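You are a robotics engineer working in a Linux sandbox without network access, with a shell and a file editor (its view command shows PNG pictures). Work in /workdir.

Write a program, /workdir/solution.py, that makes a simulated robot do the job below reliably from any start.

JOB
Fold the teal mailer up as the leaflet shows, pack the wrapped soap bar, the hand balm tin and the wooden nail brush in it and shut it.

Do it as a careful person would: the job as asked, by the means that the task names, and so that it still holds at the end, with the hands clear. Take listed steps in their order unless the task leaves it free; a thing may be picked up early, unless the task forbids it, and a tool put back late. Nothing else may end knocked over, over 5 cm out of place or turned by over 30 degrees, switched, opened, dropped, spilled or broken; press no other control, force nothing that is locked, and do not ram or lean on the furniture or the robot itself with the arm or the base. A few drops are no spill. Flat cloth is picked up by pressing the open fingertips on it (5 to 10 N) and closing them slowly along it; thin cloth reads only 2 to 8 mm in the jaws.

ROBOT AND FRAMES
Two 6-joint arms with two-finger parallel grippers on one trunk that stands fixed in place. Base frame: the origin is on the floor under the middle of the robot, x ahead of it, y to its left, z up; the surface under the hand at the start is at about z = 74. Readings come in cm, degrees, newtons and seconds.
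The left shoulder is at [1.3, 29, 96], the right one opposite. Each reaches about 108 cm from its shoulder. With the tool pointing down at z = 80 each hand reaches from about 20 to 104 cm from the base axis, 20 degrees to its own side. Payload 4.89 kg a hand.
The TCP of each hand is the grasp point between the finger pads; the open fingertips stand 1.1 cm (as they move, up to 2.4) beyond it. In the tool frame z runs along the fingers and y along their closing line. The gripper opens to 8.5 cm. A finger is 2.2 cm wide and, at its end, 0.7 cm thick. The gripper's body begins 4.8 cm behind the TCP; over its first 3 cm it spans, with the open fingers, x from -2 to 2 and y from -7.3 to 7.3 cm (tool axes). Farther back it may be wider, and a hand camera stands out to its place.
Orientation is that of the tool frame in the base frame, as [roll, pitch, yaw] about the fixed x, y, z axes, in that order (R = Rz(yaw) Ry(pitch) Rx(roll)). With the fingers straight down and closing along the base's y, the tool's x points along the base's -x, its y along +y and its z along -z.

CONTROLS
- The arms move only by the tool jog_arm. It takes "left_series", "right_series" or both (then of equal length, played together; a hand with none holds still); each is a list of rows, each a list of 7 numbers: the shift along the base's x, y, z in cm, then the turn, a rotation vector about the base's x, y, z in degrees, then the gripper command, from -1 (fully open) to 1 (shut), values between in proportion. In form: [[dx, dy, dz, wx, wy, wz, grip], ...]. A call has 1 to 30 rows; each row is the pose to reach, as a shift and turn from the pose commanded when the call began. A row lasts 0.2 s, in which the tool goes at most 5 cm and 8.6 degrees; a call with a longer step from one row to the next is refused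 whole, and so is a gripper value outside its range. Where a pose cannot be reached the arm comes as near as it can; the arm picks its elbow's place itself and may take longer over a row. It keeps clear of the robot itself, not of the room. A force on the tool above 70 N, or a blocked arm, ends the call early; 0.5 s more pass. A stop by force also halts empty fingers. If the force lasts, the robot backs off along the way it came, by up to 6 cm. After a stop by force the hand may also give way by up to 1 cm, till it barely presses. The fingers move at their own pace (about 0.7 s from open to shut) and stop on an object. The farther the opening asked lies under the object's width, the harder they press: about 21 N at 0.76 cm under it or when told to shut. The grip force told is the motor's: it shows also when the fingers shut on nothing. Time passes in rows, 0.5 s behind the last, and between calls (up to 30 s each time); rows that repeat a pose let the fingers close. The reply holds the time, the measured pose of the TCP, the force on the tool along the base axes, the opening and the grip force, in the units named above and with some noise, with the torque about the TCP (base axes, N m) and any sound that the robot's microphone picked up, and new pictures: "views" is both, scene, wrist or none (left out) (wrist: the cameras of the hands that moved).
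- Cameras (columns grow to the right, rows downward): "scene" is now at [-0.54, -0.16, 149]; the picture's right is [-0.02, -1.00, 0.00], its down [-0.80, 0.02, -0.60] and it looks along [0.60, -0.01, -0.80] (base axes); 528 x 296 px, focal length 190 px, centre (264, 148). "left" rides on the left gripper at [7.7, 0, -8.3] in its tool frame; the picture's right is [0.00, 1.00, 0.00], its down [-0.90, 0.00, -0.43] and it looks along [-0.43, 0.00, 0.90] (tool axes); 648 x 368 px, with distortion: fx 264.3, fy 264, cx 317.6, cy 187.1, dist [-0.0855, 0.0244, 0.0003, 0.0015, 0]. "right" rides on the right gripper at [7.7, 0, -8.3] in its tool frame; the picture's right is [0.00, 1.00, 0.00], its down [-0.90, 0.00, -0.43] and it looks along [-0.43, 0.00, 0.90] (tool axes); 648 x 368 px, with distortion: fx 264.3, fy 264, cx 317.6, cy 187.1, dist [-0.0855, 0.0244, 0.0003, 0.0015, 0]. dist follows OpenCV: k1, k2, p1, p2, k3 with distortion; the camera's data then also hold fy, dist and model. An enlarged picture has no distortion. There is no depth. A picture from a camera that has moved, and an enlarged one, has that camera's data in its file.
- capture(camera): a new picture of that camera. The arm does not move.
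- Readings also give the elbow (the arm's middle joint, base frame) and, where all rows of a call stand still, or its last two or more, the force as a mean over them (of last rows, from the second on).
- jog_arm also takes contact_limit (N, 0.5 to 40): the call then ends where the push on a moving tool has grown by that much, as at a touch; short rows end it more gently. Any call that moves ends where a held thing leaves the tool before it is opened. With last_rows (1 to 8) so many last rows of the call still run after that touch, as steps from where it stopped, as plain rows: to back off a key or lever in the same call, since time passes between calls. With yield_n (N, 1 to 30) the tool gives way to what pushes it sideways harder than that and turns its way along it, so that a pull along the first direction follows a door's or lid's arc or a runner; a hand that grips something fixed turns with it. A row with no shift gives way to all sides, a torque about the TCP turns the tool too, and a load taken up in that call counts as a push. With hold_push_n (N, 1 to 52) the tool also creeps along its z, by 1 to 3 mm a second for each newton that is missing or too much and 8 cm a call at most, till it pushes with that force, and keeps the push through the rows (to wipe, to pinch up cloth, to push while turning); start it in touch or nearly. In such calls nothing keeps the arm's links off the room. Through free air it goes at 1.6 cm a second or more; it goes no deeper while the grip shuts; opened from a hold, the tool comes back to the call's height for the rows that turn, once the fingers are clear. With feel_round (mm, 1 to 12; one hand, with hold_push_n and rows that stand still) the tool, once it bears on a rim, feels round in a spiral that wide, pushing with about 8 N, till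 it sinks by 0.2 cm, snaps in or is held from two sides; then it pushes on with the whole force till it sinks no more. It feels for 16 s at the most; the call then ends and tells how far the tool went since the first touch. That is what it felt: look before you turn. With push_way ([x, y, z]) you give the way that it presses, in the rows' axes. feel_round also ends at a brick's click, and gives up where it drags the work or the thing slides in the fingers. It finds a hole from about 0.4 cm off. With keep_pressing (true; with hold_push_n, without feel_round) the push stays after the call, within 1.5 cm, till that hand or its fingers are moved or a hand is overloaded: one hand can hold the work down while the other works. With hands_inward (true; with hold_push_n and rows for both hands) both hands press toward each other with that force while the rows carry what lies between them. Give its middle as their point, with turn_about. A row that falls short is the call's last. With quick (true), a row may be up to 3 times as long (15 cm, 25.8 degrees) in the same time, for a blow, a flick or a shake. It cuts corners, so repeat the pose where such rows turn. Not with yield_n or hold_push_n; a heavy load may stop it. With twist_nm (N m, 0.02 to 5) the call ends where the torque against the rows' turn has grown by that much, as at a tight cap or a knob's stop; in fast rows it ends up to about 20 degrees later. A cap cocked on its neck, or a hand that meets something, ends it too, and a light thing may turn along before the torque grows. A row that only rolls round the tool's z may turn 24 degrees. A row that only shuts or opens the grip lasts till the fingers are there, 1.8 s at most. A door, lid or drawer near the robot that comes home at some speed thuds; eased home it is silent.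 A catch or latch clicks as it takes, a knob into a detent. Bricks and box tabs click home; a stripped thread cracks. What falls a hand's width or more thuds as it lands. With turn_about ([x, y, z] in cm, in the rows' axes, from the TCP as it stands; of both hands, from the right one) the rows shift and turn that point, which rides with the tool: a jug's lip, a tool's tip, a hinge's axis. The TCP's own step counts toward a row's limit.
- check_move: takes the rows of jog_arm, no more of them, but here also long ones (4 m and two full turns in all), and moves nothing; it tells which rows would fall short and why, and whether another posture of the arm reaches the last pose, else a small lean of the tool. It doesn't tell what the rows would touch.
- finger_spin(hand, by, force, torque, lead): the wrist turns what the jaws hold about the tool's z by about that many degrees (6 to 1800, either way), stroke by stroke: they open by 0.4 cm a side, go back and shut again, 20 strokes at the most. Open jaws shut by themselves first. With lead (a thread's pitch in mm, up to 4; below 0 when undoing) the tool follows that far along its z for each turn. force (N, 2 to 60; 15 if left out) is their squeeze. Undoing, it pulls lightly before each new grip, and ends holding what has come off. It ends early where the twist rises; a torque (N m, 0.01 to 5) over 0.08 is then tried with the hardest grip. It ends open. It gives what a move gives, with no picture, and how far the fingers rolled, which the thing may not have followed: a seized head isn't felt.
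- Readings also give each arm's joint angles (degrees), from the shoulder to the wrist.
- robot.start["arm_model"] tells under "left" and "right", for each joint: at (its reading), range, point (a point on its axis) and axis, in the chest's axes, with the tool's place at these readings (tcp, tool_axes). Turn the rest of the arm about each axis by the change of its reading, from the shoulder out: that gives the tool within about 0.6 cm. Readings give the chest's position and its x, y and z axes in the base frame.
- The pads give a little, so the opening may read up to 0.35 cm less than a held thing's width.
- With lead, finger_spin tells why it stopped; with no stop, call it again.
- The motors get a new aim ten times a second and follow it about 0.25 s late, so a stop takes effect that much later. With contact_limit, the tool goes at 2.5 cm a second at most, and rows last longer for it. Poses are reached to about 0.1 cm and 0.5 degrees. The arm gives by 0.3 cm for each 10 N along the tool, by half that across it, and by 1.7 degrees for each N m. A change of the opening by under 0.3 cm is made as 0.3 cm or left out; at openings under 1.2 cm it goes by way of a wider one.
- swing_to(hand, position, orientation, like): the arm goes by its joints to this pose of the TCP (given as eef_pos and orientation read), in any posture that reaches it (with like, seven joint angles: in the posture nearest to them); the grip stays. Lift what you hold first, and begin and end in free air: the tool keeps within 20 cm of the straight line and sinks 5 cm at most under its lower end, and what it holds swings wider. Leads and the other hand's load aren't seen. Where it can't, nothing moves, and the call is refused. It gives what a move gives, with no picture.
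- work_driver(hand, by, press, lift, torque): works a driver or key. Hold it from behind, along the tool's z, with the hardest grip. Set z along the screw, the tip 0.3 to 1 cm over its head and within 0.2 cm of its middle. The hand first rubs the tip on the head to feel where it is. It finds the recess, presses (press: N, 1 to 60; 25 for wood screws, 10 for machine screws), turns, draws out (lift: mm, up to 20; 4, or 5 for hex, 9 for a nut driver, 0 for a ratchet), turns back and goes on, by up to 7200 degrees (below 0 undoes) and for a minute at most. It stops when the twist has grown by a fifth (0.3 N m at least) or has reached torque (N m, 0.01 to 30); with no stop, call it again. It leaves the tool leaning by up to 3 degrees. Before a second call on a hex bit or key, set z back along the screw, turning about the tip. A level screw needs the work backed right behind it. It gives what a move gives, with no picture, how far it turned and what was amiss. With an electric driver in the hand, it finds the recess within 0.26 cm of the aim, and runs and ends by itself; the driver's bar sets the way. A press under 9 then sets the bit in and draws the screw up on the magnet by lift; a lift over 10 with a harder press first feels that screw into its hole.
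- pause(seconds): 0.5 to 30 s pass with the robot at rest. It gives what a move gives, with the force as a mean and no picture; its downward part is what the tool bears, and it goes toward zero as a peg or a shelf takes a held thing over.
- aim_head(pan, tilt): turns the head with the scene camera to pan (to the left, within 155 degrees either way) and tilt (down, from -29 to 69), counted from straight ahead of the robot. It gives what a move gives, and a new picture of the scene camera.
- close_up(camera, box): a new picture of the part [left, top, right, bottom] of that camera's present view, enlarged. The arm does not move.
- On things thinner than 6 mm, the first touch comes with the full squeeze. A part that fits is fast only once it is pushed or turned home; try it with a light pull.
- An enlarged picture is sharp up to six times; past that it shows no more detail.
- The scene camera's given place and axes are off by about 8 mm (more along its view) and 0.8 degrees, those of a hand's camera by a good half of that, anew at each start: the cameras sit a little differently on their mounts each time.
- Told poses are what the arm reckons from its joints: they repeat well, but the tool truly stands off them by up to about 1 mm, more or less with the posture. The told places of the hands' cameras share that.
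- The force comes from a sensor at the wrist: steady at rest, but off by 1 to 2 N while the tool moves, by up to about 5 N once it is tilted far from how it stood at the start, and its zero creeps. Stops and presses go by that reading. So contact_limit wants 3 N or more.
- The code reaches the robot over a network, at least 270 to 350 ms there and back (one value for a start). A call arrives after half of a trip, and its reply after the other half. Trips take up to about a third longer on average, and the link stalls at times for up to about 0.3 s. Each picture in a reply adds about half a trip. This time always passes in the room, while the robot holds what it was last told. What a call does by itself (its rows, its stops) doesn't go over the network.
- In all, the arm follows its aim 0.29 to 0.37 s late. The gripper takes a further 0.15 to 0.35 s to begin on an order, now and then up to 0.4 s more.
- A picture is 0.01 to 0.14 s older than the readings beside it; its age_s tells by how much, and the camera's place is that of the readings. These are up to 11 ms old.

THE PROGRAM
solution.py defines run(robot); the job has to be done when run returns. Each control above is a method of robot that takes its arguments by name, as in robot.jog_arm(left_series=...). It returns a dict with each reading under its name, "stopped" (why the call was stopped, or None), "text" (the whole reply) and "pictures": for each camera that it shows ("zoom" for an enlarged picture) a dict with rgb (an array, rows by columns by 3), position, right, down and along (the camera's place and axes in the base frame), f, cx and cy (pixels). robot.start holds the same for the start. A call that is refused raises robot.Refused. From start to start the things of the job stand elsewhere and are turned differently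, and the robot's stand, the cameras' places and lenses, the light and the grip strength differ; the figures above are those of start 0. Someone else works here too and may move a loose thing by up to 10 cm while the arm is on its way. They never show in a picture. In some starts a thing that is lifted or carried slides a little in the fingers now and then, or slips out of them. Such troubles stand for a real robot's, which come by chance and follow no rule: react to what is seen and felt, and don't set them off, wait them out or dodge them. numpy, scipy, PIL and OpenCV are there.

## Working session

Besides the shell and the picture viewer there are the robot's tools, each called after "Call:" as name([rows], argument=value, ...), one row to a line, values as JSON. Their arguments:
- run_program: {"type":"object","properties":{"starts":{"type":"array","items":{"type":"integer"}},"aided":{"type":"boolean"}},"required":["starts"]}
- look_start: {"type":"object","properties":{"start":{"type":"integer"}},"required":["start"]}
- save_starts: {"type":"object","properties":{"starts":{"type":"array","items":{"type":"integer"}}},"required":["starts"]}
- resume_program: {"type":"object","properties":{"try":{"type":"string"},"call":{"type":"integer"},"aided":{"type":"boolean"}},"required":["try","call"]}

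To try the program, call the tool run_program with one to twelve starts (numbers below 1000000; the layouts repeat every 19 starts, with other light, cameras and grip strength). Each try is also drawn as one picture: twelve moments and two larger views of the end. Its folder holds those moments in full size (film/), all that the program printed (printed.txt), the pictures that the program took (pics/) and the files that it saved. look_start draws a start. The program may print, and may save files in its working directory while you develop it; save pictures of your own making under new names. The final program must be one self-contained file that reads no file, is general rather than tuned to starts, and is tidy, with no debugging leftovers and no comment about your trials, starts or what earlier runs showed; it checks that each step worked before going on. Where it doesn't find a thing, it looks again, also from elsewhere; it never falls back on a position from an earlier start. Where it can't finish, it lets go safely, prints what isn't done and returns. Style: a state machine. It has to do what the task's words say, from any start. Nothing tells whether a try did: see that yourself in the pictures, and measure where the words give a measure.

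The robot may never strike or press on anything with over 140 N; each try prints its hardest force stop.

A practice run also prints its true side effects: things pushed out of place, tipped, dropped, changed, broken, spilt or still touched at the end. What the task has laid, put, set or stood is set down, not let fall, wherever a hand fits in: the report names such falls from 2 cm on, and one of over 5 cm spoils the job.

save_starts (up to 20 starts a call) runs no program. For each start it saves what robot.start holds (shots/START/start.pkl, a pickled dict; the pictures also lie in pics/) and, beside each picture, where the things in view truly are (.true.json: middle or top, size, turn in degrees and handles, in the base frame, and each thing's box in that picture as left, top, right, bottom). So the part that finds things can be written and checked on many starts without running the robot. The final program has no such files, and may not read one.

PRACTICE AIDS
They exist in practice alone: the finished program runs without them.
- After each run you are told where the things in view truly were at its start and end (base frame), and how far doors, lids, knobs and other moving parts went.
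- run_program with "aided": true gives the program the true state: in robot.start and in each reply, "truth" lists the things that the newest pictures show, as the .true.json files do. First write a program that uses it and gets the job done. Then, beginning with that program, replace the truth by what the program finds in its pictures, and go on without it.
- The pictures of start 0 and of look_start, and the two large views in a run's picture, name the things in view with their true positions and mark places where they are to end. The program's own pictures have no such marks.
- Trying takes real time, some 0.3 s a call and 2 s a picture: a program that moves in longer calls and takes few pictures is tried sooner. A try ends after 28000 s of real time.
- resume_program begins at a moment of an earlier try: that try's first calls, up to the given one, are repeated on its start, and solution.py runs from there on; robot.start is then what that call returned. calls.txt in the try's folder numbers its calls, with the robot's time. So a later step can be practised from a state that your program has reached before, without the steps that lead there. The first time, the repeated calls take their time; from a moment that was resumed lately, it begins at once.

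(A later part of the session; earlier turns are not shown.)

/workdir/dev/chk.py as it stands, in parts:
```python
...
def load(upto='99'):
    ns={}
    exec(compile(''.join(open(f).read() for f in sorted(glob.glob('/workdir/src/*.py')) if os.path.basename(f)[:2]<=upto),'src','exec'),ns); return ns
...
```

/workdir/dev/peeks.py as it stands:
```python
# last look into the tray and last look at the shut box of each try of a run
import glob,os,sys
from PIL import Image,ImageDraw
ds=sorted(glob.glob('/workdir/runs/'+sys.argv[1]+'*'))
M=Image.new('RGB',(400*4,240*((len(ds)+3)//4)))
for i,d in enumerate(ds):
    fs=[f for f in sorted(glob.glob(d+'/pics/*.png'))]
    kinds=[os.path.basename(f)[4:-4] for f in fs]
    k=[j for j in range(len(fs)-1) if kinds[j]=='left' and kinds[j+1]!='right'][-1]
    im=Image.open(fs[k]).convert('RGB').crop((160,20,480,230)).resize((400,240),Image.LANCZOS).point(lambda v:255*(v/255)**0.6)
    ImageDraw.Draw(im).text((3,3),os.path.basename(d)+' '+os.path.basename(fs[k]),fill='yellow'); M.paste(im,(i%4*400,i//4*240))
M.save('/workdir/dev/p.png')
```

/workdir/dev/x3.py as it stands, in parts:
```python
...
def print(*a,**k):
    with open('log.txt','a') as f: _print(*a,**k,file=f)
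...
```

```bash
cd /workdir; cmp solution.py dev/solution_086.py && cmp solution.py runs/086_start135/solution.py && echo same; python3 dev/peeks.py 086; python3 - <<'E'
import glob
from PIL import Image, ImageDraw
out=Image.new('RGB',(1600,3*225))
for i,s in enumerate(range(124,136)):
    f=sorted(glob.glob(f'/workdir/runs/086_start{s}/pics/*zoom*.png'))[-1]
    im=Image.open(f).convert('RGB'); w,h=im.size
    im=im.crop((w*.2,h*.2,w*.8,h*.8)).resize((400,225))
    out.paste(im,((i%4)*400,(i//4)*225))
    ImageDraw.Draw(out).text(((i%4)*400+3,(i//4)*225+3),f"{s} {f.split('/')[-1]}",fill='yellow')
out.save('/workdir/dev/ends.png')
E
```

```text
same
```

View /workdir/dev/p.png

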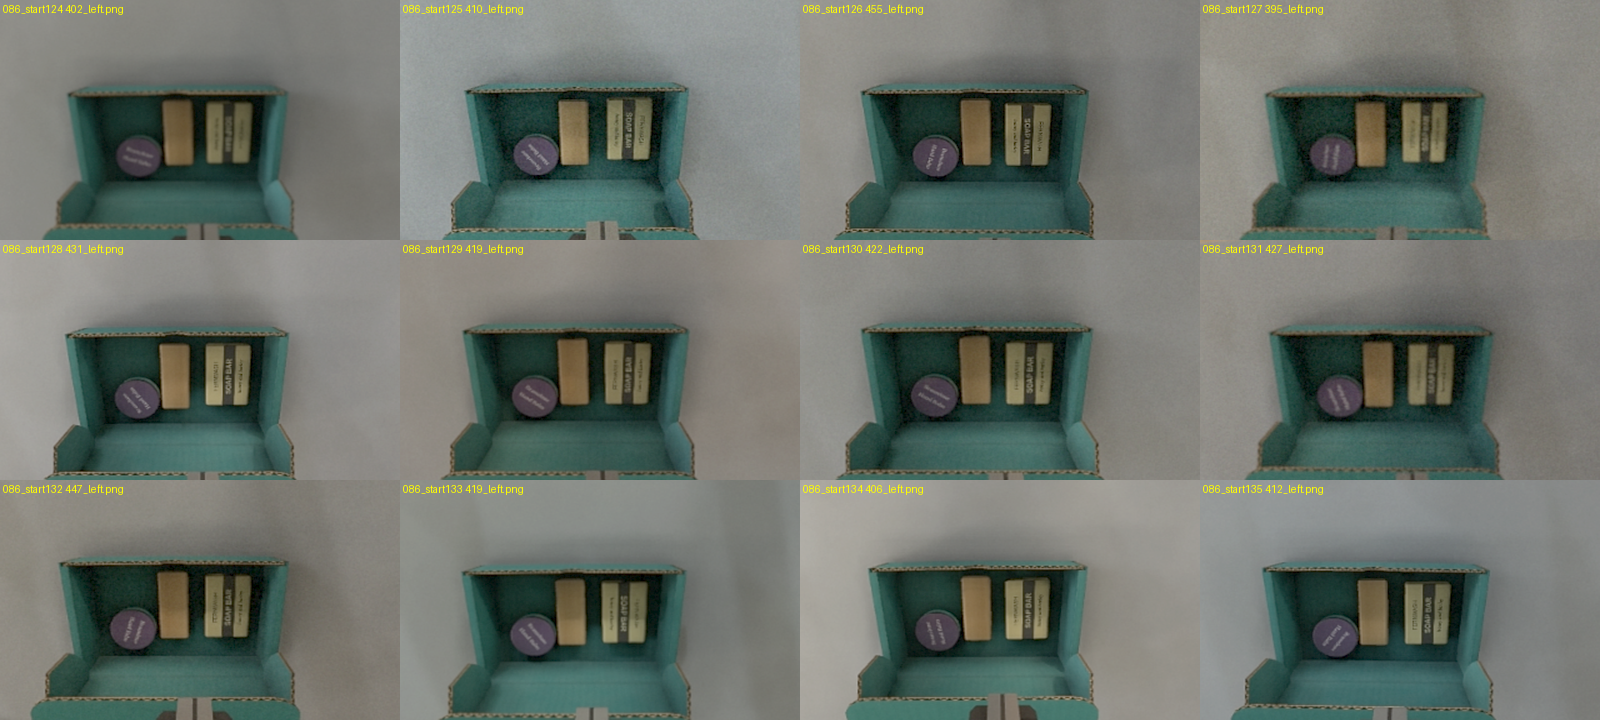

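View /workdir/dev/ends.png

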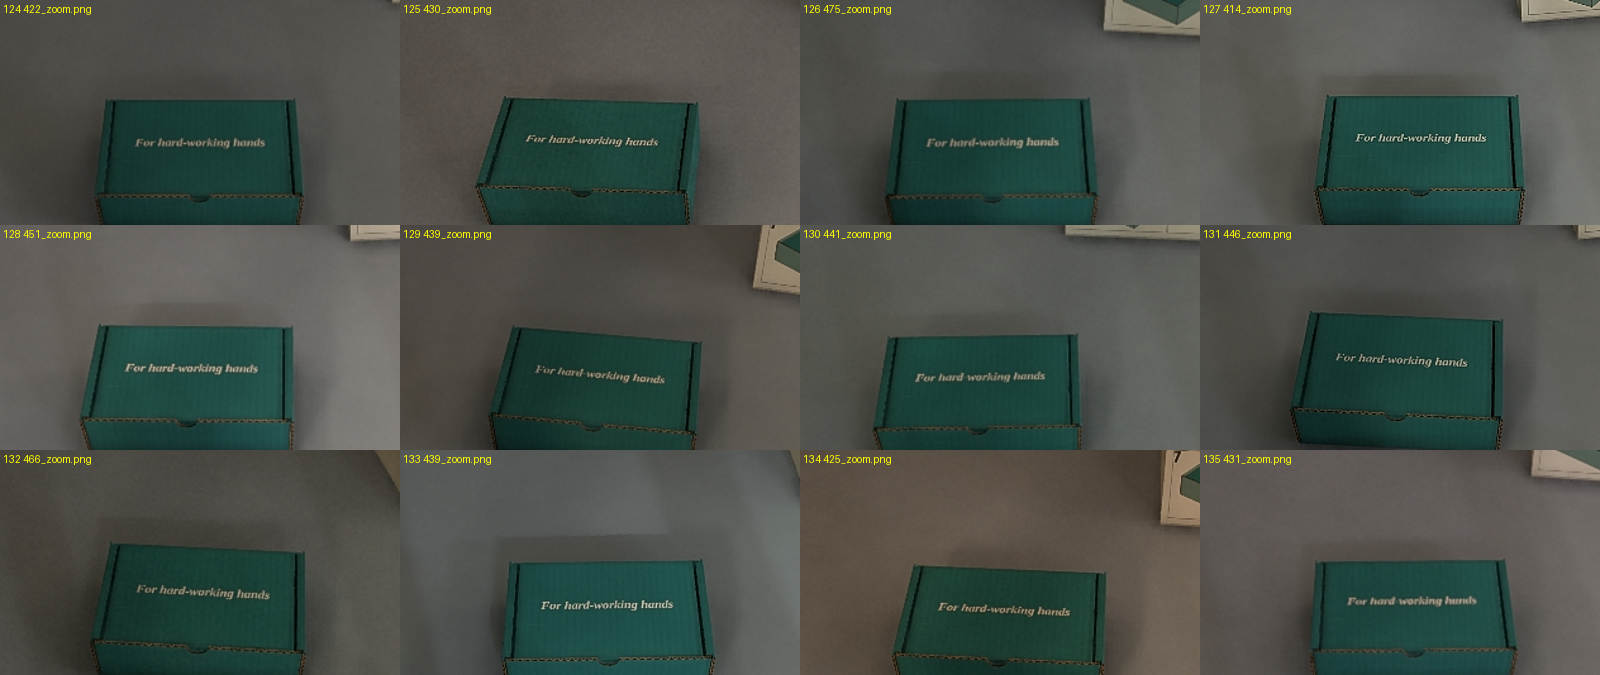

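```bash
cd /workdir && python3 - <<'E'
import glob,json,os
from PIL import Image, ImageDraw
def wide(s):
    fs=sorted(glob.glob(f'/workdir/runs/086_start{s}/pics/*zoom.json'))
    F=[(f,json.load(open(f))) for f in fs]
    key=[k for k in F[0][1] if k in('f','focal','fx','focal_px')]
    f0=F[0][1][key[0]]
    return [f[:-4]+'png' for f,j in F if j[key[0]]<1.3*f0]
out=Image.new('RGB',(2*528,4*200))
for r,(s,pick) in enumerate(((128,(-2,-1)),(129,(1,2)),(130,(-2,-1)),(131,(-3,-2)))):
    w=wide(s); print(s,[os.path.basename(f)[:3] for f in w])
    for c,k in enumerate(pick):
        im=Image.open(w[k]).convert('RGB').crop((0,50,528,250)); out.paste(im,(c*528,r*200))
        ImageDraw.Draw(out).text((c*528+3,r*200+3),f"{s} {os.path.basename(w[k])}",fill='yellow')
out.save('/workdir/dev/q.png')
E
```

```text
128 ['003', '020', '036', '046', '055', '345', '371', '397', '414']
129 ['003', '020', '033', '042', '051', '059', '349', '375', '402']
130 ['003', '020', '035', '044', '336', '362', '389', '406']
131 ['003', '020', '030', '038', '046', '340', '367', '384', '410']
```

View /workdir/dev/q.png

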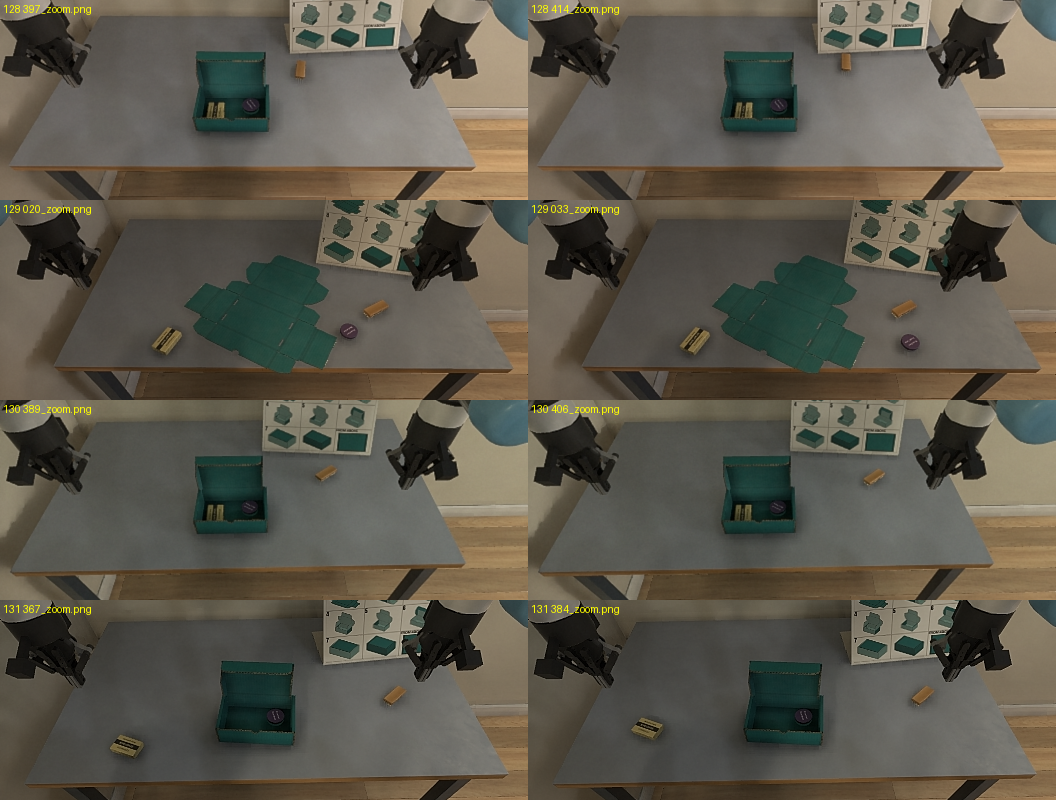

